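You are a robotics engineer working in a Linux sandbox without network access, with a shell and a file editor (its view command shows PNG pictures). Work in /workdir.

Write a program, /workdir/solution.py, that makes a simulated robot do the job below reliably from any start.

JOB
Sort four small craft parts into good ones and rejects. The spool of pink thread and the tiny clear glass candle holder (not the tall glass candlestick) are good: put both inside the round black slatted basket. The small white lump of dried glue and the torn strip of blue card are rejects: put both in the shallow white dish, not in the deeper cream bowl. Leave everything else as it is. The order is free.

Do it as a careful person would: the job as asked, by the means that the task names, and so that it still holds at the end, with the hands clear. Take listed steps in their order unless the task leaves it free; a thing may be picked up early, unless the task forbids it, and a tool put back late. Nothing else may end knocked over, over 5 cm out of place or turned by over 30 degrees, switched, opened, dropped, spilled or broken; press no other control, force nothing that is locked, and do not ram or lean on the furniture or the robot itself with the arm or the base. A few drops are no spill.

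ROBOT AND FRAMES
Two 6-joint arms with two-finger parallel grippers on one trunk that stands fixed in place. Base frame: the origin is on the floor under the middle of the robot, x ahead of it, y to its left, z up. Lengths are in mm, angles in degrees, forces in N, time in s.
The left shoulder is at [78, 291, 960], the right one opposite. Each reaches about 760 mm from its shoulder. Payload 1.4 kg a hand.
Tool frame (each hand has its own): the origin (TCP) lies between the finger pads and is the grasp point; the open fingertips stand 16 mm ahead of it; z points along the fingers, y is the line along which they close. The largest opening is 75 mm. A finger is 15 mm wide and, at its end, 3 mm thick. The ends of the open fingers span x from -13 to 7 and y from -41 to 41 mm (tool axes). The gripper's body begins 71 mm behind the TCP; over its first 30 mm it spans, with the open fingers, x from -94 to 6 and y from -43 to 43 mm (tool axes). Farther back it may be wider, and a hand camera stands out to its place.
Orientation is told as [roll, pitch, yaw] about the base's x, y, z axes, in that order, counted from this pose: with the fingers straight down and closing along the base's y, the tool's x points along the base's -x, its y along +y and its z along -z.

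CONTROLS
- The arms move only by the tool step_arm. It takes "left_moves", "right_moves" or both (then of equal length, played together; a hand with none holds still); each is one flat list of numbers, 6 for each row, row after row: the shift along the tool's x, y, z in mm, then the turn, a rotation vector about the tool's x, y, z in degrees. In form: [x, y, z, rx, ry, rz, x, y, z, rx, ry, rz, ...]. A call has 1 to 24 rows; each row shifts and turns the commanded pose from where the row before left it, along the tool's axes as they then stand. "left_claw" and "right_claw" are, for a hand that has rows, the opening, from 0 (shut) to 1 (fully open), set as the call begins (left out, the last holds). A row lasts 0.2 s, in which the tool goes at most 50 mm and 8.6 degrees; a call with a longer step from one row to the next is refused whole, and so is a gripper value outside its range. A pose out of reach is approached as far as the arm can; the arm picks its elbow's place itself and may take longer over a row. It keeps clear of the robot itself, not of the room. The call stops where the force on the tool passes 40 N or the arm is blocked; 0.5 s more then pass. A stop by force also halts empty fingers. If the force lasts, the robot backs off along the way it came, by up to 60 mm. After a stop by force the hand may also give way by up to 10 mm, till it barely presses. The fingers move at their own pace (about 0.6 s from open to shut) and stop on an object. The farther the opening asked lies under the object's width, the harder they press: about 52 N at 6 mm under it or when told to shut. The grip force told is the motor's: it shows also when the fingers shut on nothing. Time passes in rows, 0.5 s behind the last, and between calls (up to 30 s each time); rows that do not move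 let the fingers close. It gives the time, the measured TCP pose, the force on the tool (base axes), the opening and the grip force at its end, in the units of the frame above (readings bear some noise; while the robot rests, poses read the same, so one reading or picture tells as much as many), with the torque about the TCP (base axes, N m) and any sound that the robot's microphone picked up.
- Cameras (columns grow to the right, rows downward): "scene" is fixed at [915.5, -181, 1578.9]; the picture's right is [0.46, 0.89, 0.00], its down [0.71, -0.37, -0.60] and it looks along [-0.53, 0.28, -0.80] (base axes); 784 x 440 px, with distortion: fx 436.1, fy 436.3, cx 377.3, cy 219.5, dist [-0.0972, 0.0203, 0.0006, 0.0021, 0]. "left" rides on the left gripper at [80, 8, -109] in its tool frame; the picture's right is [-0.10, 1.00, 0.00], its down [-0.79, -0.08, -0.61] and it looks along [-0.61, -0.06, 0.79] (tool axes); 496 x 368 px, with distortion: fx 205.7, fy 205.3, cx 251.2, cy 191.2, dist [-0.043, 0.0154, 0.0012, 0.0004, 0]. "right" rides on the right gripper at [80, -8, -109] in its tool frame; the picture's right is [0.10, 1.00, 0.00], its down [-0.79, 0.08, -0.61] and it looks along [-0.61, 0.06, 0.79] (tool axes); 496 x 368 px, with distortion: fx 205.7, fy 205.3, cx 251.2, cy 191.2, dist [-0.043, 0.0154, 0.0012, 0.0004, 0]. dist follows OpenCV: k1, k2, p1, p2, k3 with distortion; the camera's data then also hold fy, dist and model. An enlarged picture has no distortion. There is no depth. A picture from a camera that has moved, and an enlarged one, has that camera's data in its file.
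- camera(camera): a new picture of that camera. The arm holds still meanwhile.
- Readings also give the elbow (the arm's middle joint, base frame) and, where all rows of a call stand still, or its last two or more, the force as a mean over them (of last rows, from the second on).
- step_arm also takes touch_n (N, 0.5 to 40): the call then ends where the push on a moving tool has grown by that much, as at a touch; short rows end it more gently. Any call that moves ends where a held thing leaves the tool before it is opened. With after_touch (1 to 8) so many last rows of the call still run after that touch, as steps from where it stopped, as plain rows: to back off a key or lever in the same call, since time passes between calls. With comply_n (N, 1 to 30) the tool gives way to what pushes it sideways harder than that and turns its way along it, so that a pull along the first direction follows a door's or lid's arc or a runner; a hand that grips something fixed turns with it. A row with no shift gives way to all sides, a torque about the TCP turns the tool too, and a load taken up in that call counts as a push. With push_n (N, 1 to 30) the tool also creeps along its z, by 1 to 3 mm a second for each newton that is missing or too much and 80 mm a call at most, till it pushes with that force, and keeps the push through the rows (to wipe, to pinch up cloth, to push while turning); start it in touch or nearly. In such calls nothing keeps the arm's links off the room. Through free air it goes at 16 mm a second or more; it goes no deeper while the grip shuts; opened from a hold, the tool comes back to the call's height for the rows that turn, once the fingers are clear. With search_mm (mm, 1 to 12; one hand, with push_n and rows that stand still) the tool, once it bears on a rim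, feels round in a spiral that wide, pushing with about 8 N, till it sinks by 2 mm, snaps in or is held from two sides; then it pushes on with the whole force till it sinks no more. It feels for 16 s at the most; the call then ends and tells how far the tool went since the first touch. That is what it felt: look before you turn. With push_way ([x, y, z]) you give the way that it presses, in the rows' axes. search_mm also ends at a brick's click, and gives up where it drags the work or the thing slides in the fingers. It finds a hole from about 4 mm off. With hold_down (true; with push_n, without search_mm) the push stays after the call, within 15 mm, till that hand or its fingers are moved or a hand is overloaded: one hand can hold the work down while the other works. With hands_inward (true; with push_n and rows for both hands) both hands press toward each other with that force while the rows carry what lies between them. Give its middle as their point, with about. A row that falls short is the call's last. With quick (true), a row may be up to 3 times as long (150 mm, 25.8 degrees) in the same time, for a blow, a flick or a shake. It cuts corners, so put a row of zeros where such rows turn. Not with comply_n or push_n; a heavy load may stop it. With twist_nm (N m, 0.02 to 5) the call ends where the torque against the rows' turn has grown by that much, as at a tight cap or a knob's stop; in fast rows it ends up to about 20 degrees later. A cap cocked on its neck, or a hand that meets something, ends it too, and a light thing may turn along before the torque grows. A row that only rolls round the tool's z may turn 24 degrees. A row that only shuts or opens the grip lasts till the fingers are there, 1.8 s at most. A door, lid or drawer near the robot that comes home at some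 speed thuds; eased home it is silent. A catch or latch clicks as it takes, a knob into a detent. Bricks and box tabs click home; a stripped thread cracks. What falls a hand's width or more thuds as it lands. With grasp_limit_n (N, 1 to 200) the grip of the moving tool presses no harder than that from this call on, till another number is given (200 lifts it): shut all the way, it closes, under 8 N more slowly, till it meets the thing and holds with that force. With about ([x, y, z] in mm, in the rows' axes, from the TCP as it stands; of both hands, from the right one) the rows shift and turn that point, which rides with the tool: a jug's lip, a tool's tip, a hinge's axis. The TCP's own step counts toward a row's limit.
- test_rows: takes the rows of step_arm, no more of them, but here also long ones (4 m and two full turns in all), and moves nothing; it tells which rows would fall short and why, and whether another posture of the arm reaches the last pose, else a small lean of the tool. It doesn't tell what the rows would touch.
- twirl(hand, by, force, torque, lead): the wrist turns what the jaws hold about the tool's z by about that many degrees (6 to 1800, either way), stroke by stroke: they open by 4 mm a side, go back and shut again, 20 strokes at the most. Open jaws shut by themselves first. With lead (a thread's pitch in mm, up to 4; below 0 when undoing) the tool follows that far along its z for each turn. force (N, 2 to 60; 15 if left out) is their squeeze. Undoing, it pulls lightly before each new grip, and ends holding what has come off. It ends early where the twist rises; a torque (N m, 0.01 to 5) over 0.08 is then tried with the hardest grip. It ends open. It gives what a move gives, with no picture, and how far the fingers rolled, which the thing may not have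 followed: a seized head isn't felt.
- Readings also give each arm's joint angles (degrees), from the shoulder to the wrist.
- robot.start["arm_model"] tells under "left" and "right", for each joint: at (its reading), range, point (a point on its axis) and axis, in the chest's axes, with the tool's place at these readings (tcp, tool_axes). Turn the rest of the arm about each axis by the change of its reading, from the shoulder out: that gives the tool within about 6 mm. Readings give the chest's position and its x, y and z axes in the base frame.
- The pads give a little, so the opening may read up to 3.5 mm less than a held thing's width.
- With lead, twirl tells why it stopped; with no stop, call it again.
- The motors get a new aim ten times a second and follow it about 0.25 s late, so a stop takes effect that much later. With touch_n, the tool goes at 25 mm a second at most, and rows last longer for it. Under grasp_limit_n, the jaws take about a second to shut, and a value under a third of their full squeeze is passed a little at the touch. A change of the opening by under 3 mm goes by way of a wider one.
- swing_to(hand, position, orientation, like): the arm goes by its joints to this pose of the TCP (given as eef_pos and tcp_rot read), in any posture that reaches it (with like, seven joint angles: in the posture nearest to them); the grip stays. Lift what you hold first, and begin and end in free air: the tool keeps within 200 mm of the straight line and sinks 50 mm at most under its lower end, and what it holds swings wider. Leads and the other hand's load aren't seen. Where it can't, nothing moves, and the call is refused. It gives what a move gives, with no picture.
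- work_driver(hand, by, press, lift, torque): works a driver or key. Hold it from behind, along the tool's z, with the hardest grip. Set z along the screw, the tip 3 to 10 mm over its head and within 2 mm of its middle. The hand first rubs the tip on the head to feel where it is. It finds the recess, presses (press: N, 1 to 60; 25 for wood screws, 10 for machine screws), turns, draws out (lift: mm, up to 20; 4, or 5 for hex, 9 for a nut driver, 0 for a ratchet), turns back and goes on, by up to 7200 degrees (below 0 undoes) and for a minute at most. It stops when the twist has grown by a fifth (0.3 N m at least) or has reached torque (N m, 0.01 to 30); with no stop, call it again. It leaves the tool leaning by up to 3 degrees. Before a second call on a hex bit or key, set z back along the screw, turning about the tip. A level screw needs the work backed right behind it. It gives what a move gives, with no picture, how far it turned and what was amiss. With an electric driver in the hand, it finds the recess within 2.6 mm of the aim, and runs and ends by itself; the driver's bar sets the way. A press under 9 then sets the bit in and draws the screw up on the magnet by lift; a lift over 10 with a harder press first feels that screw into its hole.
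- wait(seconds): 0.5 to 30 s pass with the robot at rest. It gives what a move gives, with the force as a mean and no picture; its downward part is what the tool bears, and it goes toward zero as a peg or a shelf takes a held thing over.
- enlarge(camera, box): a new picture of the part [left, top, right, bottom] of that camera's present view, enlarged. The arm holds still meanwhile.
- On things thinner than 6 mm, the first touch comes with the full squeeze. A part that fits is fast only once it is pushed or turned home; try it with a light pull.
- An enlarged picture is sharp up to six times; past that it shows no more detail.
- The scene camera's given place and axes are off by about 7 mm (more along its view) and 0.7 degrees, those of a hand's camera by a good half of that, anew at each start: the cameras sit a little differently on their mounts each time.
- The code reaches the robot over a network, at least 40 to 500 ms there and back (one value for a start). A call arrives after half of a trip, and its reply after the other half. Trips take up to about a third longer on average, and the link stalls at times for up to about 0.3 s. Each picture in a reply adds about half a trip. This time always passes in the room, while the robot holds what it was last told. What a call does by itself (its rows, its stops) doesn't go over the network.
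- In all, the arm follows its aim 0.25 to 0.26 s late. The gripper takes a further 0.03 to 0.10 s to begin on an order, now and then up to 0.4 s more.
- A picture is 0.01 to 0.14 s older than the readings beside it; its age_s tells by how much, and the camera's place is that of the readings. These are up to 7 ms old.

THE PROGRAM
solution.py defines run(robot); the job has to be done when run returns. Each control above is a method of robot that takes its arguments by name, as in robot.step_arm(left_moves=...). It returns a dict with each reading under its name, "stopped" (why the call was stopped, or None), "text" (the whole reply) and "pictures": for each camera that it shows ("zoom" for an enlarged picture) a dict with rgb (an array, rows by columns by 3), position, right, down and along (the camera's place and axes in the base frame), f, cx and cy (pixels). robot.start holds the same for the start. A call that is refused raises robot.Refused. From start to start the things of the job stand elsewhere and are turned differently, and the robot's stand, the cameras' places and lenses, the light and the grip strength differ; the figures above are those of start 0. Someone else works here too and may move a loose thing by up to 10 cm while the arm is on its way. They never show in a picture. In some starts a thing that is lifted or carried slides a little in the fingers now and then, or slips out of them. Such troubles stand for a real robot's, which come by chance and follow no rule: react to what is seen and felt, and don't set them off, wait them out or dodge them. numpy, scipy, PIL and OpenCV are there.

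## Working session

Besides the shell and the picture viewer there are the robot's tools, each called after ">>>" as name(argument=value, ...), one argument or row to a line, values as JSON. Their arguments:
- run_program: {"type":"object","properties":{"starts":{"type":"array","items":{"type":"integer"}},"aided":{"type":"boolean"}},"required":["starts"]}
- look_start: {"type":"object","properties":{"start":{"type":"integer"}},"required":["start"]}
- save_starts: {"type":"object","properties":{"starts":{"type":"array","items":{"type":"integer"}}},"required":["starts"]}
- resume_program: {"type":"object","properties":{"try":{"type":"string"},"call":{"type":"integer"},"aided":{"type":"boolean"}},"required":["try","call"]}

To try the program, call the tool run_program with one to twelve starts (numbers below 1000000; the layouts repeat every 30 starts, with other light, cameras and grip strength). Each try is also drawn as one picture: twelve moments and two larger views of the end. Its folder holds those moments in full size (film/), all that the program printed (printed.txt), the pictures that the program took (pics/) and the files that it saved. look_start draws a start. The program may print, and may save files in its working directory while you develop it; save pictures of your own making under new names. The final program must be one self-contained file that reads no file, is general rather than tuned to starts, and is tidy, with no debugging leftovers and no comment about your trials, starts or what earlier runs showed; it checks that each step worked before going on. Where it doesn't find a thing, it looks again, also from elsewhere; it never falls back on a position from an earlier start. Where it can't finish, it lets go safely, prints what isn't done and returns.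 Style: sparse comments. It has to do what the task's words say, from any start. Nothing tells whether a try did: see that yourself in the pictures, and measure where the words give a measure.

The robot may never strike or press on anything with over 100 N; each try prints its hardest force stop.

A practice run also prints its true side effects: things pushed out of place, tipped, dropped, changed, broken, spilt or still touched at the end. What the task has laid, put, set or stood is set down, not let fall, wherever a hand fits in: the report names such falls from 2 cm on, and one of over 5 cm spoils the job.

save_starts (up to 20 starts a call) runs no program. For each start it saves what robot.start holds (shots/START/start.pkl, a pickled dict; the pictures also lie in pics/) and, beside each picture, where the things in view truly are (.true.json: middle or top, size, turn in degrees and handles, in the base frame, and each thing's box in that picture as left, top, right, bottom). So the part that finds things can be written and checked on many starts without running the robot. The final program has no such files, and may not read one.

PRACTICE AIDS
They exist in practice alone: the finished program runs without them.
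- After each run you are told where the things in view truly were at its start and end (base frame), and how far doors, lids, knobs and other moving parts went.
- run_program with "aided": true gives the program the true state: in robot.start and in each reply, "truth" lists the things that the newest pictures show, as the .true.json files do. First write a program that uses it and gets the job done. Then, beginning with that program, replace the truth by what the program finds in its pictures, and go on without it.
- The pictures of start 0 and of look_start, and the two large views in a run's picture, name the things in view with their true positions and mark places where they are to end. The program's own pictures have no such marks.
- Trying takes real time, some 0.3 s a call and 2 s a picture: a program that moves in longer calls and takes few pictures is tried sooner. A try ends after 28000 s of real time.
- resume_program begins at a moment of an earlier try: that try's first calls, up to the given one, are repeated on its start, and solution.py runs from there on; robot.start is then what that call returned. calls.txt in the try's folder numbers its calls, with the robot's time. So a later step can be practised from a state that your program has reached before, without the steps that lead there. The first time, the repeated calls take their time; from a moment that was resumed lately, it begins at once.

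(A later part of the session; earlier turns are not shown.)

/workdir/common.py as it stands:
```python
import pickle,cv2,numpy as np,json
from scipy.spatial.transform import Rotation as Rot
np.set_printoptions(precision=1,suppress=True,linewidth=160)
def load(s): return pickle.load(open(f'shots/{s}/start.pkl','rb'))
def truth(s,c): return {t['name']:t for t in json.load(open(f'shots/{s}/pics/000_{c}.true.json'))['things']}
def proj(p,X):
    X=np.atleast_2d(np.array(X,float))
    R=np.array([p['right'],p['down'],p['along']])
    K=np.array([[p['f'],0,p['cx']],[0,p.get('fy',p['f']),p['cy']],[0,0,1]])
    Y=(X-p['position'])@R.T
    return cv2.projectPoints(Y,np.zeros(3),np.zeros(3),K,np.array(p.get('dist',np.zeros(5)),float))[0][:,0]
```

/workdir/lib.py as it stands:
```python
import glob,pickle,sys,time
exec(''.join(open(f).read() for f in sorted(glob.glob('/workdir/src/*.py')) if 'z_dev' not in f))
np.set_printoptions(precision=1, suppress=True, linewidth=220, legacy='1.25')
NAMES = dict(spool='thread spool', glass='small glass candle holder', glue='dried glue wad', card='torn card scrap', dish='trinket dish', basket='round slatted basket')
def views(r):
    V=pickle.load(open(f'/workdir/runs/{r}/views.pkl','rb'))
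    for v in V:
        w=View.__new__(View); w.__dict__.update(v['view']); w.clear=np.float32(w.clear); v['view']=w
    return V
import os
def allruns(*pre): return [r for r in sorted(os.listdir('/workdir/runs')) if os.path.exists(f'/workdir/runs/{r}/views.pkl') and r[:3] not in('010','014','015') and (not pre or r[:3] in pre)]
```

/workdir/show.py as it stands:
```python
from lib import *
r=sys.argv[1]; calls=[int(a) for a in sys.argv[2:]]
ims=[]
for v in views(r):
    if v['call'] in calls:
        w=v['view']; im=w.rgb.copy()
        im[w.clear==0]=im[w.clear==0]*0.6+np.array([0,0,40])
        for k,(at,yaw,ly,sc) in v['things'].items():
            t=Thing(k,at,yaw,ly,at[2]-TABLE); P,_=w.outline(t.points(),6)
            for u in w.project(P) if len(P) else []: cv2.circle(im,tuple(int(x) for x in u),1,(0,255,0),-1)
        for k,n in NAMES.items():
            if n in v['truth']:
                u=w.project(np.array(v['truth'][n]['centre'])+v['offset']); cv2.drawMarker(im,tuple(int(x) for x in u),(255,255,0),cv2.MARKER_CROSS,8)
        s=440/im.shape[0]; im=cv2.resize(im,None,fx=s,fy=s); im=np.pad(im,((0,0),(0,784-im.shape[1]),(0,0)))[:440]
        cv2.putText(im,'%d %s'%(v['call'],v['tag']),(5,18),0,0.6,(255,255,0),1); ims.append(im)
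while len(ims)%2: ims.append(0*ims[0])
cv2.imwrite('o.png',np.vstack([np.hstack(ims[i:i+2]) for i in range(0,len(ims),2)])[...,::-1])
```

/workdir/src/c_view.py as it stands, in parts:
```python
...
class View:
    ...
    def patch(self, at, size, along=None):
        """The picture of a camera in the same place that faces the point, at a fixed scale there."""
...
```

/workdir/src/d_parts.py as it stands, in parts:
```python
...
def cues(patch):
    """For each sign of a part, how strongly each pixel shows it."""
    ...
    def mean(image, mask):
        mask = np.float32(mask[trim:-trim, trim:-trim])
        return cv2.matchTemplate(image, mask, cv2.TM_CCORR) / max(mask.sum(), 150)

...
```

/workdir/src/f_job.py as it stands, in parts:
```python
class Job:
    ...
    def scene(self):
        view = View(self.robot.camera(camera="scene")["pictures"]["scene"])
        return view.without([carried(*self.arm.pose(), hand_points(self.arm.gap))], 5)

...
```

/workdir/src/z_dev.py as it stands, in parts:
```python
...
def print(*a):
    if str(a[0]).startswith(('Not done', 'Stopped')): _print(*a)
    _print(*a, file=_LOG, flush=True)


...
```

```bash
cd /workdir; python3 brief.py 023 | cut -c1-700
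```

```text
023_start2 
   GLASS s0.91(1,0) mv:glass(-60,31,0)#14 s0.75(0,-2) s0.89(-2,-2) s0.84(-1,-1) g29.8 f13 STOP#29left !putback#30 gap0.8 ! not inside glass none survey 
   GLASS s0.90(0,0) s0.89(-1,0) g30.8 f13 f11 mv:glass(3,-1,-5)#71 
   SPOOL s0.89(0,0) s0.83(0,0) g27.0 f13 f13 mv:spool(-2,0,-12)#104 
   CARD s0.88(-1,-1) s0.87(-1,-1) g17.1 f7 STOP#126left !putback#127 gap0.0 ! not inside card none survey 
   CARD s0.90(1,-2) s0.87(0,0) g16.3 f7 STOP#157left STOP#158left !putback#158 gap0.0 
   GLUE s0.73(0,-1) s0.63(0,0) g36.0 f10 f10 mv:wad(7,4,-11)#192
023_start201 
   GLASS s0.91(-5,0) s0.92(-5,-2) g29.8 f27 f27 mv:glass(12,4,-21)#32 
   SPOOL s0.77(2,-2) s0.81(8,0) g26.4 f13 f11 mv:spool(0,-1,-7)#66 
   CARD s0.90(2,-1) s0.89(3,-2) mv:card(4,-1,0)#87 STOP#88left !failed#92 gap75.0 ! not inside card none survey 
   CARD s0.86(2,-2) s0.83(1,-3) mv:card(4,-1,0)#113 g17.3 f8 f8 mv:card(-7,4,-6)#127 
   GLUE s0.87(-3,1) s0.84(-3,1) g36.5 f15 f14 mv:wad(7,0,-13)#160
023_start204 
   GLASS s0.97(-2,0) s0.88(-3,-1) g30.1 f41 f42 mv:glass(21,4,-42)#35 
   SPOOL s0.77(0,0) s0.77(2,-1) s0.84(-3,-3) s0.86(-4,-3) s0.83(0,0) s0.87(-3,-4) s0.85(-4,-4) g26.2 f41 f39 mv:spool(12,20,-39)#84 
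   CARD s0.89(0,0) s0.85(0,-1) g16.8 f14 f14 mv:card(-1,2,-11)#116 
   GLUE s0.87(-10,11) s0.95(-13,17) mv:wad(3,-42,0)#137 !failed#140 gap74.9 ! not inside glue none survey 
   GLUE s1.01(-2,-1) s1.05(-2,0) g37.3 f19 f19 mv:wad(-2,2,-17)#173 mv:card(-5,3,-1)#173
023_start207 ! follow #16 hand ['basket 1.27 at [721. -77.] yaw 0 err [-3.8 -1.6]', 'dish 1.04 at [588.  55.] yaw 0 err [3.8 1.6]'] over 
   GLASS s0.87(-4,9) s0.76(-4,9) STOP#30left !failed#34 gap75.0 ! not inside glass none survey 
   GLASS s0.65(-1,0) s0.55(-11,6) mv:glass(23,8,0)#55 mv:card(18,13,0)#55 !failed#58 gap74.9 ! not inside glass none survey 
   GLASS s0.55(-3,5) s0.56(-12,7) g29.4 f15 f12 ! not inside glass none 
   SPOOL s0.77(-4,-1) s0.61(0,0) g27.2 f2 f2 mv:glass(3,20,0)#125 mv:spool(9,3,-7)#128 ! not inside spool none survey over over over over over over 
   CARD s0.86(1,3) s0.87(1,3) s0.88(3,0) mv:card(5,2,0)#170 g16.5 f13 f13 mv:card(-4,2,-3)#185 
   GLUE s1.09(-1,-1) s1.10(-1,-2) g36.3 f14 f15 mv:wad(-2,-2,-10)#218 ! not inside spool none survey survey over over over over over over ! not inside glass none ! not inside spool none survey
023_start218 
   GLASS s1.01(-2,5) s1.03(-6,3) g30.8 f27 f27 mv:glass(9,1,-20)#33 
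   SPOOL s0.76(-2,1) s0.74(-1,1) g27.0 f15 f16 mv:spool(5,0,-12)#67 
   CARD s0.86(0,1) s0.79(-2,0) g17.3 f10 f10 
   GLUE s1.12(-2,1) s0.85(-5,3) g36.4 f7 f7 mv:wad(5,1,-6)#133
023_start223 
   GLASS mv:glass(-25,64,0)#8 mv:glass(-6,17,0)#9 s0.73(0,2) s0.83(0,2) s0.83(0,2) g30.6 f1 f1 
   SPOOL s0.81(-1,1) s0.72(-2,0) g26.9 f0 f0 
   CARD s0.90(0,1) s0.86(0,2) g16.6 f9 f9 mv:dish(7,0,-1)#101 STOP#102left !heldup#102 gap0.0 !notlowered !putback#103 gap0.0 
   GLUE s1.01(0,0) s0.97(0,2) g36.1 f7 f7 mv:wad(5,2,-7)#137 mv:wad(-4,1,0)#138
023_start228 
   GLASS s0.82(1,0) s0.80(0,0) g30.4 f0 f0 
   SPOOL s0.78(0,0) s0.74(-1,0) g25.7 f0 f0 
   CARD s0.90(0,1) s0.86(0,-1) mv:card(8,2,0)#88 g16.0 f8 f8 
   GLUE s0.96(1,2) s1.00(1,3) g35.5 f13 f13 mv:card(4,12,-4)#132 mv:wad(-3,3,-5)#135
023_start235 
   GLASS s0.76(2,0) s0.73(1,0) g30.8 f10 f12 mv:glass(3,1,-15)#33 
   SPOOL s0.79(-2,0) s0.74(-3,1) g27.0 f15 f13 mv:spool(2,1,-11)#66 
   CARD s0.84(0,0) s0.78(-1,0) g15.0 f9 f10 STOP#93left !heldup#93 gap0.0 !notlowered !putback#94 gap0.0 
   GLUE s1.00(-1,2) s1.07(-1,2) g36.4 f16 f16 mv:wad(18,-5,-17)#128
```

```bash
cd /workdir && head -40 runs/023_start207/dev.txt | cut -c1-190; python3 show.py 023_start207 16 19 22 23 27 28 
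```

```text
SURVEY ['glass', 'spool', 'card', 'glue']
  sight glass 0.90 at [435. -98.] yaw 0 err [-3.4  3.4]
  sight glass 0.89 at [435. -98.] yaw 0 err [-3.6  4.1]
  sight spool 0.86 at [ 644. -157.] yaw 0 err [-2.7 -3.5]
  sight card 0.83 at [ 501. -128.] yaw 134 err [-3.3  0.6] eyaw -4
  sight card 0.81 at [ 501. -129.] yaw 134 err [-3.  -0.1] eyaw -4
  sight glass 0.91 at [435. -98.] yaw 0 err [-3.5  3.3]
  sight spool 0.86 at [ 644. -156.] yaw 0 err [-3.2 -2.5]
  sight card 0.82 at [ 501. -128.] yaw 134 err [-3.4  0.9] eyaw -4
  sight card 0.81 at [ 501. -128.] yaw 134 err [-2.8  0.5] eyaw -4
SURVEY []
OVER [381.2 158.6 750. ]
  look #14 ['dish'] twist [-4.   0.3 -1. ] shift [ 8.8 -0.2 -0.9] mounts 1
  sight glue 0.91 at [404.   6.] yaw 40 err [-1.2  6.1] eyaw -1
OVER [518.7  21.1 750. ]
! follow #16 hand ['basket 1.27 at [721. -77.] yaw 0 err [-3.8 -1.6]', 'dish 1.04 at [588.  55.] yaw 0 err [3.8 1.6]']
  look #16 ['dish'] twist [-4.3  1.7 -0.4] shift [ 5.5  1.6 -2.8] mounts 2
OVER [600.4 -37.6 750. ]
  look #18 ['basket', 'dish'] twist [-4.2  1.4 -0.9] shift [-2.1  3.  -3.9] mounts 3
PICK glass 37.1 glass 0.91 at [435. -98.] yaw 0 err [0.  4.5]
  plan tilt 45 yaw 0 roll 0 gap 56 r 425 skew 28
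  look #20 ['basket', 'dish'] twist [-4.7  1.5 -2. ] shift [-2.8  1.4 -6.8] mounts 4
  spot glass 0.87 at [431. -93.] yaw 0 err [-4.2  9.6] (close 0.87)
  plan tilt 45 yaw 0 roll 0 gap 56 r 424 skew 29
  look #24 ['basket', 'dish'] twist [-4.7  1.2 -2.4] shift [-3.   1.4 -7. ] mounts 4
  spot glass 0.76 at [431. -93.] yaw 0 err [-4.3  9.6] (close 0.76)
  plan tilt 45 yaw 0 roll 0 gap 56 r 424 skew 29
  down    #28 tips 17.8 cmd [-1.5 -1.9 -4.9] F [1.4 0.5 1.1] gap 56.0 0.0 obj(tool) [ 11.5 -10.9  17. ] z 764.0 tilt 0
  shut    #29 tips 16.4 cmd [-1.1 -0.5 -3.5] F [-0.4  0.   1. ] gap 30.8 14.2 obj(tool) [ 9.7 -7.5 16.9] z 764.0 tilt 0
  STOP call 30 stopped in row 14 (right hand): the held thing left the tool; the commanded pose is now the measured one
  ! failed #34 tips 114.3 cmd [2.8 0.6 5.5] F [ 1.9  0.7 -1.2] gap 75.0 0.0 obj(tool) [ 57.2 -52.9 105.2] z 765.0 tilt 90
! not inside glass none
SURVEY ['glass']
  sight glass 0.59 at [ 476. -126.] yaw 0 err [2.7 4. ]
  sight glass 0.59 at [ 476. -126.] yaw 0 err [2.7 3.9]
  sight glass 0.59 at [ 476. -126.] yaw 0 err [2.7 4. ]
  sight glass 0.59 at [ 476. -125.] yaw 0 err [2.8 4.6]
PICK glass 73.2 glass 0.59 at [ 476. -126.] yaw 0 err [2.7 4. ]
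  plan tilt 44 yaw -8 roll -8 gap 56 r 451 skew 12
  look #47 ['basket', 'dish'] twist [-4.3  1.4 -2.2] shift [-4.3  2.4 -8.4] mounts 5
```

View /workdir/o.png

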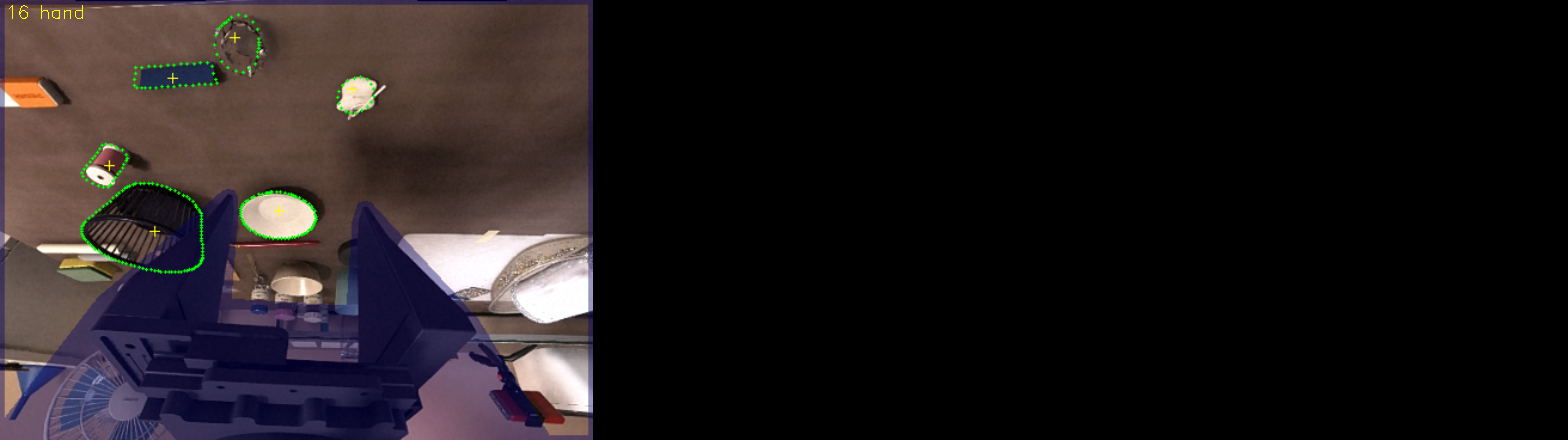

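```bash
cd /workdir && ls runs/023_start207/pics | head -5; grep -n "inside" runs/023_start207/dev.txt | head; python3 - <<'EOF'
from lib import *
V=views('023_start207'); print([(v['call'],v['tag'],v['args']) for v in V if v['tag']=='inside'])
a=cv2.imread(sorted(glob.glob('runs/023_start207/pics/*scene.png'))[0])
I=[v['view'].rgb[...,::-1] for v in V if v['tag']=='inside']
cv2.imwrite('o.png',np.vstack([np.hstack([a,I[2]]),np.hstack([I[3],I[-1]])]))
EOF
```

```text
000_left.json
000_left.png
000_right.json
000_right.png
000_scene.json
32:! not inside glass none
51:! not inside glass none
71:! not inside glass none
89:! not inside spool none
126:  inside card card 0.85 at [595.  47.] yaw 24 err [ 1.9 -2.4] eyaw -6
144:  inside glue glue 1.00 at [586.  75.] yaw 0 err [-1.5  2.1] eyaw -80
145:! not inside spool none
146:  inside card card 0.75 at [596.  45.] yaw 23 err [ 3.8 -4.7] eyaw -6
147:  inside glue glue 1.00 at [586.  76.] yaw 0 err [-1.5  2.1] eyaw -80
162:! not inside glass none
[(39, 'inside', ('glass',)), (63, 'inside', ('glass',)), (102, 'inside', ('glass',)), (135, 'inside', ('spool',)), (192, 'inside', ('card',)), (225, 'inside', ('glue',)), (228, 'inside', ('spool',)), (229, 'inside', ('card',)), (257, 'inside', ('glass',)), (258, 'inside', ('card',))]Traceback (most recent call last):
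  File "<stdin>", line 5, in <module>
    return _nx.concatenate(arrs, 1, dtype=dtype, casting=casting)
           ~~~~~~~~~~~~~~~^^^^^^^^^^^^^^^^^^^^^^^^^^^^^^^^^^^^^^^
ValueError: all the input array dimensions except for the concatenation axis must match exactly, but along dimension 0, the array at index 0 has size 440 and the array at index 1 has size 443
```

```bash
cd /workdir && python3 - <<'EOF'
from lib import *
V=views('023_start207')
a=cv2.imread(sorted(glob.glob('runs/023_start207/pics/*scene.png'))[0])
I=[cv2.resize(v['view'].rgb[...,::-1],(784,440)) for v in V if v['tag']=='inside']
cv2.imwrite('o.png',np.vstack([np.hstack([a,I[2]]),np.hstack([I[3],I[-1]])]))
print(V[0]['view'].position)
EOF
```

```text
[ 253.7  618.8 1404.8]
```

View /workdir/o.png

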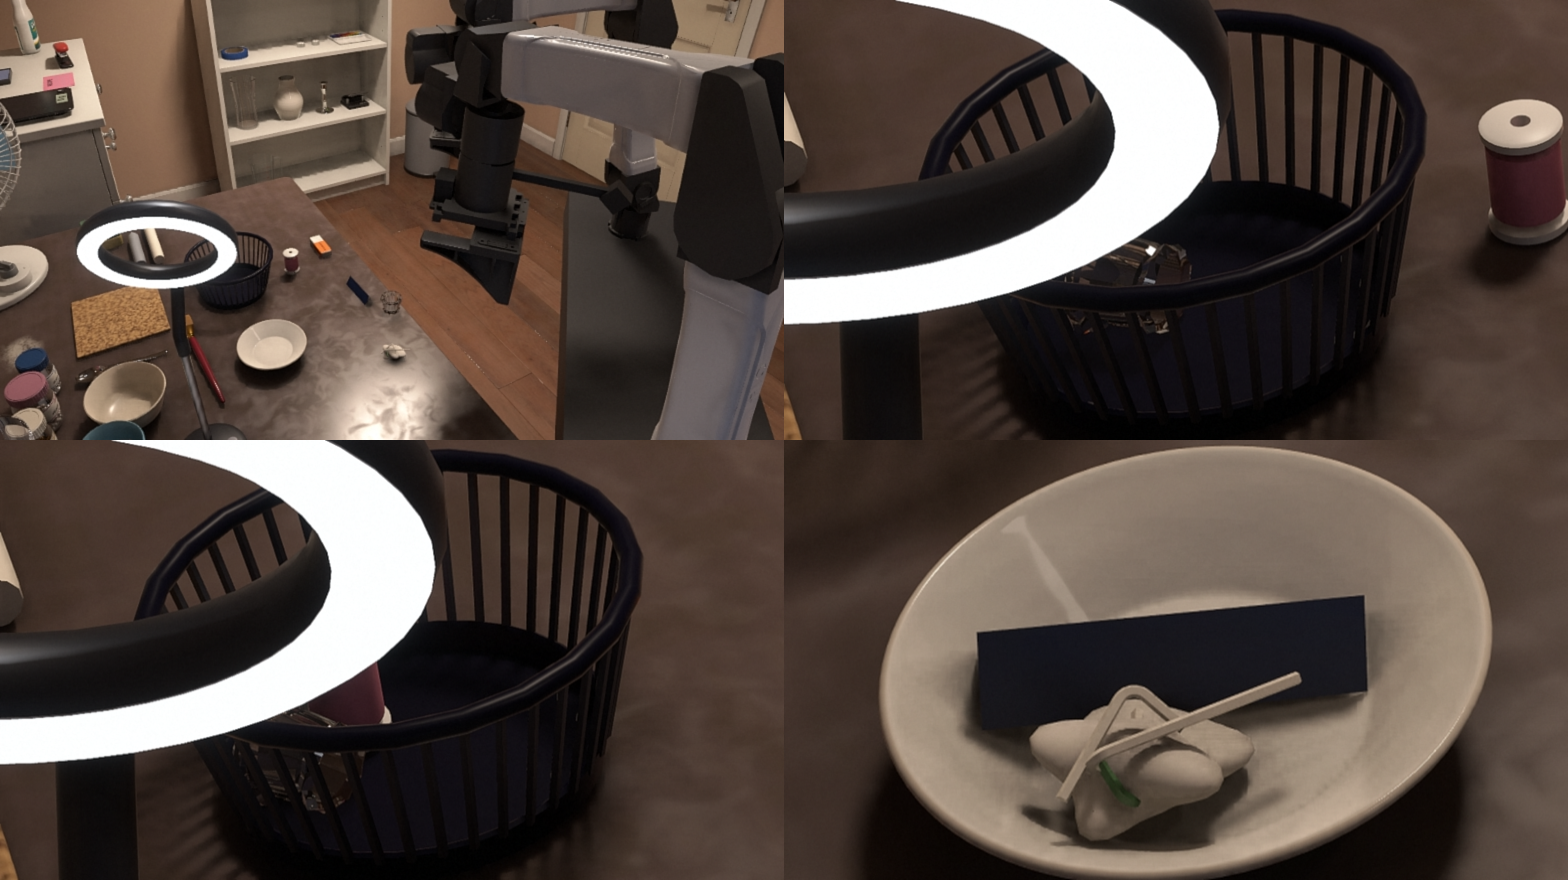

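```bash
cd /workdir && grep -A16 -m1 "PICK glue" runs/023_start204/dev.txt | cut -c1-200; grep -A22 -m1 "PICK spool" runs/023_start204/dev.txt | grep plan; for s in 223 235; do grep -A22 -m1 "PICK card" runs/023_start$s/dev.txt | tail -14 | cut -c1-200; done; python3 show.py 023_start204 127 128 131 132
```

```text
PICK glue 215.2 glue 0.94 at [393. 162.] yaw 320 err [-10.1   6.3] eyaw -1
  plan tilt 23 yaw 39 roll 55 gap 64 r 569 skew -30
  look #126 [] twist [ 0.6 -1.7 -1.5] shift [-10.7   3.5   6.4] mounts 4
  spot glue 0.87 at [392. 167.] yaw 320 err [-10.4  11.5] eyaw -1 (close 0.87)
  plan tilt 23 yaw 39 roll 55 gap 64 r 573 skew -30
  look #130 [] twist [ 0.6 -1.7 -1.5] shift [-10.7   3.5   6.4] mounts 4
  spot glue 0.95 at [390. 173.] yaw 320 err [-13.1  17.2] eyaw -1 (close 0.95)
  plan tilt 27 yaw 30 roll 43 gap 64 r 576 skew -40
  landed  #135 tips 6.9 cmd [ -4.1  -3.3 -15. ] F [-0.4 -0.9  3.5] gap 64.6 0.3 obj(tool) [23.5 -6.4  3.9] z 756.0 tilt 19
  down    #136 tips 7.1 cmd [ -3.1  -3.  -14.9] F [-3.7 -4.7  4.1] gap 48.0 0.2 obj(tool) [23.3 -7.6  3.8] z 756.0 tilt 19
  MOVED dried glue wad [428.0, 150.0, 756.0] [431.0, 108.0, 756.0] call 137
  shut    #137 tips 6.7 cmd [ -1.5  -4.  -14.3] F [-1.7 -3.3  3.8] gap 0.0 45.6 obj(tool) [ 55.6  -4.6 -24.9] z 756.0 tilt 19
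  ! failed #140 tips 56.2 cmd [ 1.4  1.9 10.7] F [ 4.4  4.2 -1. ] gap 74.9 0.1 obj(tool) [88.   4.  14.1] z 756.0 tilt 19
! not inside glue none
SURVEY ['glue']
  sight glue 0.89 at [395. 119.] yaw 330 err [-10.3   5.2] eyaw -2
PICK glue 262.3 glue 0.89 at [395. 119.] yaw 330 err [-10.3   5.2] eyaw -2
  plan tilt 54 yaw 0 roll 0 gap 54 r 676 skew 27
  plan tilt 54 yaw 0 roll 0 gap 54 r 674 skew 27
  plan tilt 57 yaw 5 roll 27 gap 54 r 677 skew 47
  plan tilt 57 yaw 5 roll 27 gap 54 r 671 skew 47
  plan tilt 54 yaw -9 roll -6 gap 54 r 670 skew 17
  plan tilt 57 yaw 5 roll 27 gap 54 r 674 skew 47
  plan tilt 57 yaw 5 roll 27 gap 54 r 670 skew 47
  plan tilt 57 yaw 5 roll 27 gap 54 r 669 skew 47
  down    #90 tips -0.6 cmd [ -5.5  -1.3 -11.7] F [-2.8 -1.5  4.8] gap 22.8 1.8 obj(tool) [ 3.3 -1.   7. ] z 759.0 tilt 0
  shut    #91 tips -0.2 cmd [ -5.6  -1.6 -12. ] F [-1.6 -2.   5. ] gap 16.6 4.3 obj(tool) [ 2.3 -1.3  7.5] z 759.0 tilt 0
  picked  #93 tips 42.6 cmd [2.9 2.3 7.3] F [-0.1 -0.6 -2.2] gap 16.6 4.2 obj(tool) [ 3.  -1.7  9.2] z 800.0 tilt 0
  fall 9 [-12.2  -1.6 -85.2  10.5   0. ]
  look #96 ['dish'] twist [-2.2 -1.7  2. ] shift [ 1.4 -0.1 -0.2] mounts 4
  fall 9 [-11.7  -2.7 -81.6  10.1   0. ]
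  MOVED trinket dish [491.0, 99.0, 763.0] [498.0, 99.0, 762.0] call 101
  STOP call 102 stopped in row 1 (right hand): the held thing left the tool; the commanded pose is now the measured one
  ! heldup [0] #102 tips 18.7 cmd [0. 0. 0.] F [-0.1 -0.1 -0.9] gap 0.0 43.6 obj(tool) [ 2.  18.6 20.7] z 769.0 tilt 14
  ! notlowered #102 tips 18.7 cmd [0. 0. 0.] F [-0.1 -0.1 -0.9] gap 0.0 43.6 obj(tool) [ 2.  18.6 20.7] z 769.0 tilt 14
  ! putback #103 tips 50.0 cmd [2.1 1.6 8.7] F [-2.7 -1.2 -2.2] gap 0.0 43.3 obj(tool) [ 8.  15.2 51.5] z 769.0 tilt 14
  inside card card 0.86 at [500.  98.] yaw 170 err [-2.2  0.8] eyaw 0
PICK glue 231.5 glue 1.07 at [319. 142.] yaw 70 err [ 6.3 -1.1] eyaw 2
  plan tilt 14 yaw 2 roll 10 gap 64 r 512 skew 0
  down    #86 tips 2.2 cmd [ -4.4  -3.  -14.8] F [-3.  -1.5  3. ] gap 22.5 0.1 obj(tool) [ 1.5 -1.3 11.4] z 759.0 tilt 0
  shut    #87 tips 3.0 cmd [ -5.4  -3.  -15.6] F [-6.3 -3.   2.8] gap 15.9 7.1 obj(tool) [ 1.9 -1.3 12.1] z 759.0 tilt 0
  picked  #89 tips 43.0 cmd [ 1.4  0.8 10. ] F [ 1.   0.7 -1.8] gap 15.0 1.5 obj(tool) [ 4.4 -0.4 14. ] z 796.0 tilt 0
  fall 9 [ 2.5 -9.8 -1.3  7.7  0. ]
  look #91 ['dish'] twist [ 0.8 -1.  -2.3] shift [-4.   1.1  2. ] mounts 3
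  fall 10 [  1.  -10.7  -2.9   7.2   0. ]
  STOP call 93 stopped in row 2 (right hand): the held thing left the tool; the commanded pose is now the measured one
  ! heldup (38.17426431755587, 18.174264317555867) #93 tips 69.0 cmd [0. 0. 0.] F [-5.7 -3.8 -1.2] gap 0.0 10.6 obj(tool) [42.7  8.3 51.4] z 769.0 tilt 3
  ! notlowered #93 tips 69.0 cmd [0. 0. 0.] F [-5.7 -3.8 -1.2] gap 0.0 10.6 obj(tool) [42.7  8.3 51.4] z 769.0 tilt 3
  ! putback #94 tips 103.0 cmd [1.2 1.2 6.1] F [9.2 7.4 0.2] gap 0.0 11.4 obj(tool) [65.1  8.2 76.9] z 769.0 tilt 3
  inside card card 0.90 at [547. 129.] yaw 37 err [-0.7  3.5] eyaw 2
PICK glue 198.9 glue 1.03 at [442.  33.] yaw 67 err [-0.5  2.6] eyaw -2
  plan tilt 17 yaw 8 roll 25 gap 64 r 507 skew 0
  look #105 ['dish'] twist [ 0.4 -1.  -1.8] shift [-3.4  3.7  2.6] mounts 4
```

View /workdir/o.png

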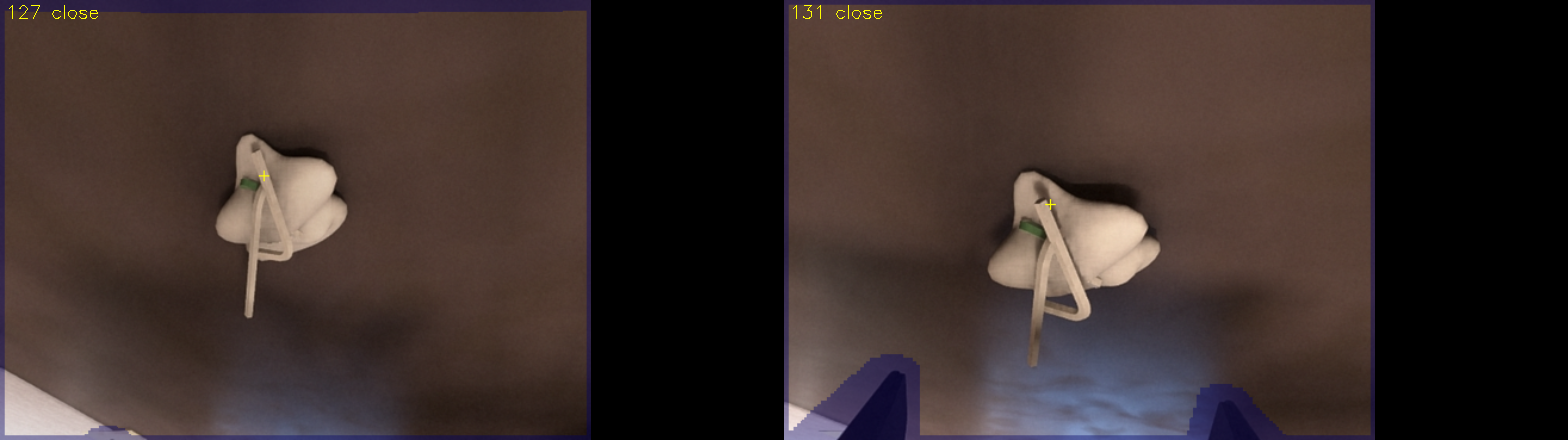

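```bash
cd /workdir && sed -n 94,104p runs/023_start223/calls.txt | cut -c1-400; grep -h "landed" runs/02[23]*/dev.txt | awk '{print $4}' | sort -n | tr '\n' ' '; ls runs/023_start223/pics | tr '\n' ' ' | cut -c1-100; ls runs/023_start223/pics | grep -E "^(09|10).*png"; grep -h "lowered" runs/02[23]*/dev.txt | awk '$(NF-2)<790' | grep -v notl | cut -c1-150 | head -40
```

```text
94 199.6 s step_arm
95 200.8 s step_arm
96 201.2 s camera
97 202.8 s step_arm
98 204.7 s step_arm
99 206.2 s step_arm
100 208.0 s step_arm
101 208.4 s camera
102 210.4 s step_arm
103 212.5 s step_arm
104 214.3 s step_arm
-3.5 -1.4 -1.1 -0.3 -0.1 0.0 0.1 0.2 0.4 0.4 0.6 0.6 0.9 0.9 1.1 1.3 1.5 1.5 1.6 1.6 1.6 1.7 1.8 1.8 1.9 1.9 2.1 2.2 2.3 3.1 3.2 3.7 4.2 6.9 000_left.json 000_left.png 000_right.json 000_right.png 000_scene.json 000_scene.png 001_scene.json 
095_scene.png
096_zoom.png
100_right.png
101_zoom.png
104_right.png
105_zoom.png
  lowered #96 tips 18.0 cmd [-3.4 -1.5 -9.5] F [-0.2  0.1  1.2] gap 16.6 4.7 obj(tool) [ 2.2  1.  11.3] z 778.0 tilt 23
  lowered #132 tips 19.2 cmd [-5.2 -1.9 -2.9] F [-0.4 -0.8  0.8] gap 36.2 10.2 obj(tool) [-3.8  0.6 13. ] z 777.0 tilt 35
  lowered #33 tips 20.9 cmd [ 0.6 -1.  -6.3] F [-7.1 -0.6  2. ] gap 31.1 16.2 obj(tool) [12.6 -0.2 12. ] z 770.0 tilt 7
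  lowered #64 tips 29.1 cmd [-1.1 -1.4 -7.8] F [6.3 0.8 0.3] gap 26.6 15.6 obj(tool) [ 9.8  1.  15.2] z 779.0 tilt 13
  lowered #134 tips 19.0 cmd [-3.5 -2.4 -6.5] F [6.9 3.4 1.3] gap 16.5 5.8 obj(tool) [-0.6 -0.5 11.4] z 777.0 tilt 22
  lowered #167 tips 13.4 cmd [-3.  -2.5 -3.4] F [11.9  7.4  0. ] gap 35.6 13.7 obj(tool) [ 2.  -0.7 14.1] z 768.0 tilt 31
  lowered #30 tips 32.5 cmd [3.2 1.2 3.3] F [ 8.3  0.6 -1.3] gap 31.1 15.1 obj(tool) [10.8 -2.7 21.4] z 778.0 tilt 14
  lowered #62 tips 43.0 cmd [-0.4  1.1 -8.1] F [-16.1  -2.8   1.8] gap 27.0 15.2 obj(tool) [13.7 -1.6 16.1] z 788.0 tilt 4
  lowered #94 tips 15.4 cmd [-4.8 -4.5 -2.3] F [6.  5.6 1.1] gap 13.0 2.0 obj(tool) [ 2.1  1.1 14.5] z 769.0 tilt 4
  lowered #127 tips 12.4 cmd [ 0.6 -1.5  0.2] F [3.2 3.9 0.7] gap 35.6 11.7 obj(tool) [-0.9 -0.9 13.6] z 768.0 tilt 30
  lowered #32 tips 33.3 cmd [ 1.6 -0.8 -2.1] F [0.4 1.1 1. ] gap 29.8 14.4 obj(tool) [11.1  1.3 16.7] z 780.0 tilt 14
  lowered #65 tips 35.9 cmd [-0.8 -0.7 -6.4] F [-7.1 -2.2  1.3] gap 26.7 14.1 obj(tool) [ 9.1 -2.6 12. ] z 787.0 tilt 4
  lowered #97 tips 10.4 cmd [-2.1  0.1 -6. ] F [2.3 2.1 2.4] gap 16.6 5.8 obj(tool) [-1.9 -1.2  8.4] z 772.0 tilt 21
  lowered #104 tips 21.3 cmd [ -7.8  -6.5 -18.8] F [-8.6 -7.4  1.4] gap 15.4 2.1 obj(tool) [ 2.2 -8.3 14.2] z 775.0 tilt 13
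  lowered #138 tips 9.6 cmd [-3.7 -5.2 -9.5] F [1.5 1.6 2.6] gap 36.2 10.8 obj(tool) [ 5.1 -2.7  9.8] z 766.0 tilt 10
  lowered #100 tips 14.9 cmd [ 0.1 -1.4  0. ] F [-4.  -1.7  1.7] gap 17.4 2.8 obj(tool) [0.5 2.5 9.5] z 774.0 tilt 12
  lowered #146 tips 9.1 cmd [-0.8 -1.  -4.1] F [1.1 1.1 1. ] gap 33.9 14.0 obj(tool) [ 3.2  0.2 10.9] z 773.0 tilt 22
  lowered #70 tips 27.7 cmd [ 3.  -1.6 -1.9] F [ 4.   0.8 -0.1] gap 30.8 15.8 obj(tool) [12.7 -2.1 16.7] z 773.0 tilt 13
  lowered #103 tips 38.6 cmd [ 2.8 -3.6  3.4] F [2.9 1.1 0.4] gap 27.0 15.1 obj(tool) [11.9 -1.7 13.1] z 787.0 tilt 2
  lowered #191 tips 18.3 cmd [-0.9 -4.2 -7.4] F [-4.4 -3.8  0.6] gap 35.9 13.3 obj(tool) [-1.9  0.6 10.9] z 776.0 tilt 22
  lowered #31 tips 42.2 cmd [ 2.2 -0.6 -2.6] F [-6.2 -2.2  1.3] gap 29.8 14.3 obj(tool) [10.1  1.9 21.1] z 789.0 tilt 20
  lowered #65 tips 38.8 cmd [1.6 1.3 2.5] F [-7.7 -3.2  1.1] gap 26.4 15.0 obj(tool) [20.8 -0.2  6.9] z 782.0 tilt 4
  lowered #126 tips 17.6 cmd [-2.  -1.5 -8.7] F [-0.9 -1.2  1.4] gap 17.3 3.0 obj(tool) [ 0.5 -1.  10.1] z 776.0 tilt 4
  lowered #159 tips 19.1 cmd [-0.8  3.2  1.9] F [-3.4 -4.7 -0.7] gap 36.5 10.7 obj(tool) [-5.4 -0.9 14.1] z 777.0 tilt 26
  lowered #115 tips 24.3 cmd [-1.6 -0.5 -9.7] F [5.1 3.3 0.5] gap 16.6 6.7 obj(tool) [3.9 0.6 8.9] z 781.0 tilt 25
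  lowered #172 tips 28.8 cmd [ 0.7 -1.6 -7.4] F [-4.4 -2.2  3. ] gap 37.0 13.7 obj(tool) [ 6.3  0.  11.3] z 783.0 tilt 5
  lowered #94 tips 21.8 cmd [ 3.1 -1.5  7.2] F [14.1  5.6 -2.8] gap 29.4 15.6 obj(tool) [ 4.8 -1.4 19.9] z 772.0 tilt 77
  lowered #127 tips 42.1 cmd [ 1.6 -0.1  0.1] F [ 3.5  1.6 -1.4] gap 27.2 15.7 obj(tool) [19.7  1.6 15.6] z 782.0 tilt 16
  lowered #184 tips 14.4 cmd [ 0.2 -2.  -6.5] F [10.9  7.7  0.2] gap 16.3 5.5 obj(tool) [-2.1 -0.2 12.1] z 773.0 tilt 11
  lowered #217 tips 17.4 cmd [3.9 0.7 6.1] F [ 6.6  5.  -1.5] gap 36.3 10.5 obj(tool) [ 5.7  2.1 10.5] z 777.0 tilt 19
  lowered #32 tips 44.9 cmd [ 1.2 -2.4 -3.8] F [ 3.  -0.1 -0.6] gap 30.8 14.8 obj(tool) [11.7  1.7 23. ] z 788.0 tilt 15
  lowered #66 tips 46.7 cmd [-0.4 -1.5 -5.5] F [-1.8  0.3  0.8] gap 27.0 14.7 obj(tool) [18.3 -0.8 17.3] z 787.0 tilt 8
  lowered #98 tips 13.6 cmd [-0.5  0.5 -2.3] F [-6.2 -4.2 -0.2] gap 17.3 1.7 obj(tool) [ 1.1 -0.1 10.9] z 775.0 tilt 26
  lowered #132 tips 12.7 cmd [-4.2 -4.3 -9.4] F [-0.1 -0.1  0.6] gap 36.2 9.8 obj(tool) [ 4.5 -0.2 10.8] z 770.0 tilt 11
  lowered #35 tips 15.2 cmd [-1.6 -1.  -6.3] F [-3.5 -1.7  1.8] gap 30.4 15.1 obj(tool) [ 5.6 -1.2 12.4] z 769.0 tilt 4
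  lowered #69 tips 27.3 cmd [-2.3  0.1 -8.1] F [5.3 2.2 1.5] gap 26.9 14.8 obj(tool) [ 7.2  0.9 17.4] z 776.0 tilt 0
  lowered #136 tips 18.6 cmd [-3.2 -3.4 -7.9] F [-7.5 -6.3  0.7] gap 36.1 10.5 obj(tool) [ 6.2  0.  10.3] z 775.0 tilt 22
  lowered #32 tips 9.0 cmd [ 2.   0.8 -0.9] F [-12.   -3.3   0.8] gap 30.4 17.5 obj(tool) [2.7 0.1 6. ] z 770.0 tilt 1
  lowered #67 tips 18.4 cmd [-2.  -0.1 -4. ] F [-13.1  -3.9   0.6] gap 25.7 10.6 obj(tool) [3.7 0.8 9.2] z 776.0 tilt 2
  lowered #101 tips 21.5 cmd [ -9.   -4.4 -17.5] F [6.  5.2 4.5] gap 9.0 2.6 obj(tool) [-1.6  0.3 16.2] z 773.0 tilt 10
```

```bash
cd /workdir && ls runs/023_start223/pics | grep png | tr '\n' ' '; ls runs/023_start223/film; grep -A8 -m1 "PICK card" runs/023_start223/dev.txt | cut -c1-160
```

```text
000_left.png 000_right.png 000_scene.png 001_scene.png 002_zoom.png 003_zoom.png 010_right.png 012_right.png 013_zoom.png 016_right.png 017_zoom.png 020_right.png 022_zoom.png 032_right.png 037_scene.png 044_scene.png 054_scene.png 055_zoom.png 059_right.png 060_zoom.png 064_right.png 065_zoom.png 074_right.png 079_scene.png 086_scene.png 095_scene.png 096_zoom.png 100_right.png 101_zoom.png 104_right.png 105_zoom.png 119_right.png 124_scene.png 134_scene.png 135_zoom.png 138_right.png 139_zoom.png 143_right.png 144_zoom.png 155_right.png 160_scene.png 163_scene.png 171_scene.png 172_zoom.png 174_scene.png 175_zoom.png 176_zoom.png 00_0s.png
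01_22s.png
02_55s.png
03_67s.png
04_88s.png
05_114s.png
06_138s.png
07_168s.png
08_208s.png
09_246s.png
10_282s.png
11_310s.png
PICK card 157.9 card 0.91 at [412. -75.] yaw 57 err [4.8 2.5] eyaw 1
  plan tilt 9 yaw 4 roll 23 gap 42 r 417 skew 0
  look #80 ['basket', 'dish'] twist [-1.7 -2.5  2.2] shift [1.3 2.6 1.2] mounts 4
  spot card 0.90 at [406. -76.] yaw 56 err [-0.6  1.9] eyaw 0 (close 0.90)
  plan tilt 9 yaw 3 roll 22 gap 42 r 412 skew 0
  look #84 ['basket'] twist [-1.3 -2.6  2. ] shift [2.1 2.2 0.4] mounts 4
  spot card 0.86 at [407. -75.] yaw 54 err [-0.2  2.6] eyaw -2 (close 0.86)
  plan tilt 9 yaw 3 roll 20 gap 42 r 413 skew 0
  landed  #89 tips -0.3 cmd [ -4.   -0.4 -11.9] F [-0.5 -0.3  7.6] gap 41.6 0.0 obj(tool) [ 1.7 -1.8  7.5] z 759.0 tilt 0
```

```bash
cd /workdir && python3 - <<'EOF'
import cv2,numpy as np
d='runs/023_start223/'
a=[cv2.imread(d+f) for f in('pics/119_right.png','pics/124_scene.png','film/08_208s.png')]
print([x.shape for x in a])
a=[cv2.resize(x,None,fx=520/x.shape[0],fy=520/x.shape[0]) for x in a]
top=np.hstack(a[:2]); bot=np.pad(a[2],((0,0),(0,top.shape[1]-a[2].shape[1]),(0,0)))
cv2.imwrite('o.png',np.vstack([top,bot]))
EOF
```

```text
[(368, 496, 3), (440, 784, 3), (400, 640, 3)]
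```

View /workdir/o.png

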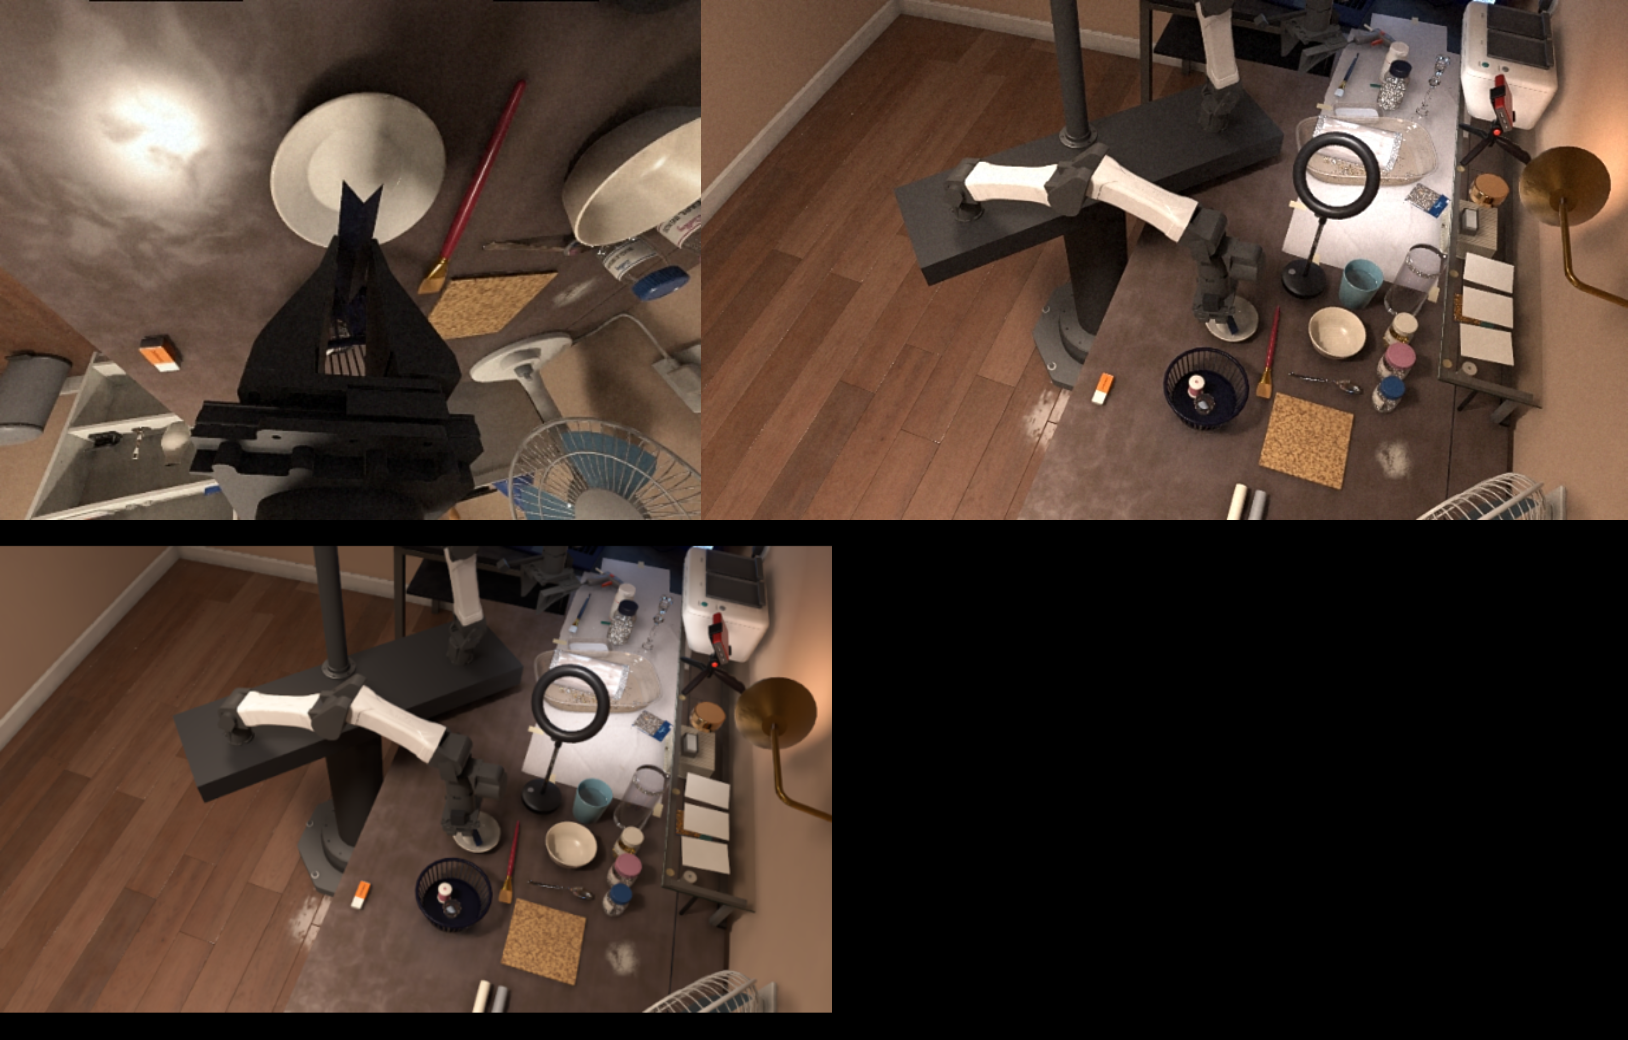

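```bash
cd /workdir && python3 - <<'EOF'
from lib import *
from common import truth
last=None
for v in views('023_start223'):
    t=v['truth'].get(NAMES['dish'])
    if t and (t['centre'],t['yaw'])!=last: print(v['call'],v['tag'],t['centre'],t['yaw'],t.get('tilt'),v['pose'][0]); last=(t['centre'],t['yaw'])
T=truth(0,'scene')
for n in T:
    if 'ring' in n or n in('bead bowl','wide glue brush','eraser','brush water cup'): print(T[n])
P=set()
for s in range(30):
    for c in('scene','left','right'):
        T=truth(s,c)
        if 'ring light' in T: P.add(tuple(T['ring light']['centre']))
print(sorted(P))
EOF
```

```text
2 sight [489.0, 99.0, 762.0] -127.0 0 [ 261.9 -461.5 1014.6]
111 inside [498.0, 99.0, 762.0] -98.0 0 [  78.2 -492.1  994.2]
144 inside [497.0, 98.0, 762.0] -97.0 0 [  77.4 -492.2  994. ]
{'name': 'ring light', 'centre': [514.0, 321.0, 955.0], 'size': [109.0, 158.0, 411.0], 'yaw': -45.0, 'tilt': 0, 'foot_top_z': [750.0, 1161.0], 'box': [471, 80, 579, 251]}
{'name': 'ring light key', 'centre': [493.0, 309.0, 772.0], 'handles': [[493.0, 309.0, 774.0]], 'moves': 'slides', 'axis': [0.0, 0.0, -1.0], 'now': -0.0, 'shut_open': [0.0, 2.0], 'box': [479, 223, 486, 229]}
{'name': 'eraser', 'centre': [553.0, -161.0, 756.0], 'size': [62.0, 22.0, 12.0], 'yaw': -45.0, 'tilt': 0, 'foot_top_z': [750.0, 762.0], 'box': [291, 323, 314, 356]}
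{'name': 'wide glue brush', 'centre': [624.0, 175.0, 756.0], 'size': [212.0, 27.0, 12.0], 'yaw': -41.0, 'tilt': 0, 'foot_top_z': [750.0, 762.0], 'box': [452, 257, 472, 347]}
{'name': 'brush water cup', 'centre': [596.0, 401.0, 793.0], 'size': [80.0, 78.0, 85.0], 'yaw': -45.0, 'tilt': 0, 'foot_top_z': [750.0, 835.0], 'box': [525, 212, 569, 260]}
[(479.0, 286.0, 955.0), (514.0, 251.0, 955.0), (514.0, 321.0, 955.0), (549.0, 215.0, 955.0), (549.0, 286.0, 955.0), (585.0, 251.0, 955.0), (585.0, 321.0, 955.0), (620.0, 286.0, 955.0)]
```

```bash
cd /workdir && python3 - <<'EOF'
from lib import *
T=[]
for v in views('023_start207'):
    t=v['truth'].get(NAMES['glass'])
    if t and v['tag'] in('close','sight') and v['call']<80 and v['args']==('glass',):
        w=v['view']; c=t['centre']+v['offset']; P=w.patch(c,80)
        if P.clear.mean()<.6: continue
        im=np.hstack([P.rgb[...,::-1],np.uint8(255*cues(w.patch(c,110))['busy'][22:-22,22:-22,None]).repeat(3,2)]); im=cv2.resize(im,None,fx=1.6,fy=1.6)
        cv2.putText(im,f"{v['call']} {v['tag']} tilt {t['tilt']} yaw {t['yaw']}",(1,12),0,0.45,(0,255,255),1); T.append(im)
while len(T)%4: T.append(0*T[0])
cv2.imwrite('o.png',np.vstack([np.hstack(T[i:i+4]) for i in range(0,len(T),4)]))
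print(t)
EOF
```

```text
{'name': 'small glass candle holder', 'centre': [753.0, -38.0, 769.0], 'size': [32.0, 30.0, 28.0], 'yaw': 84.0, 'tilt': 88, 'foot_top_z': [751.0, 787.0]}
```

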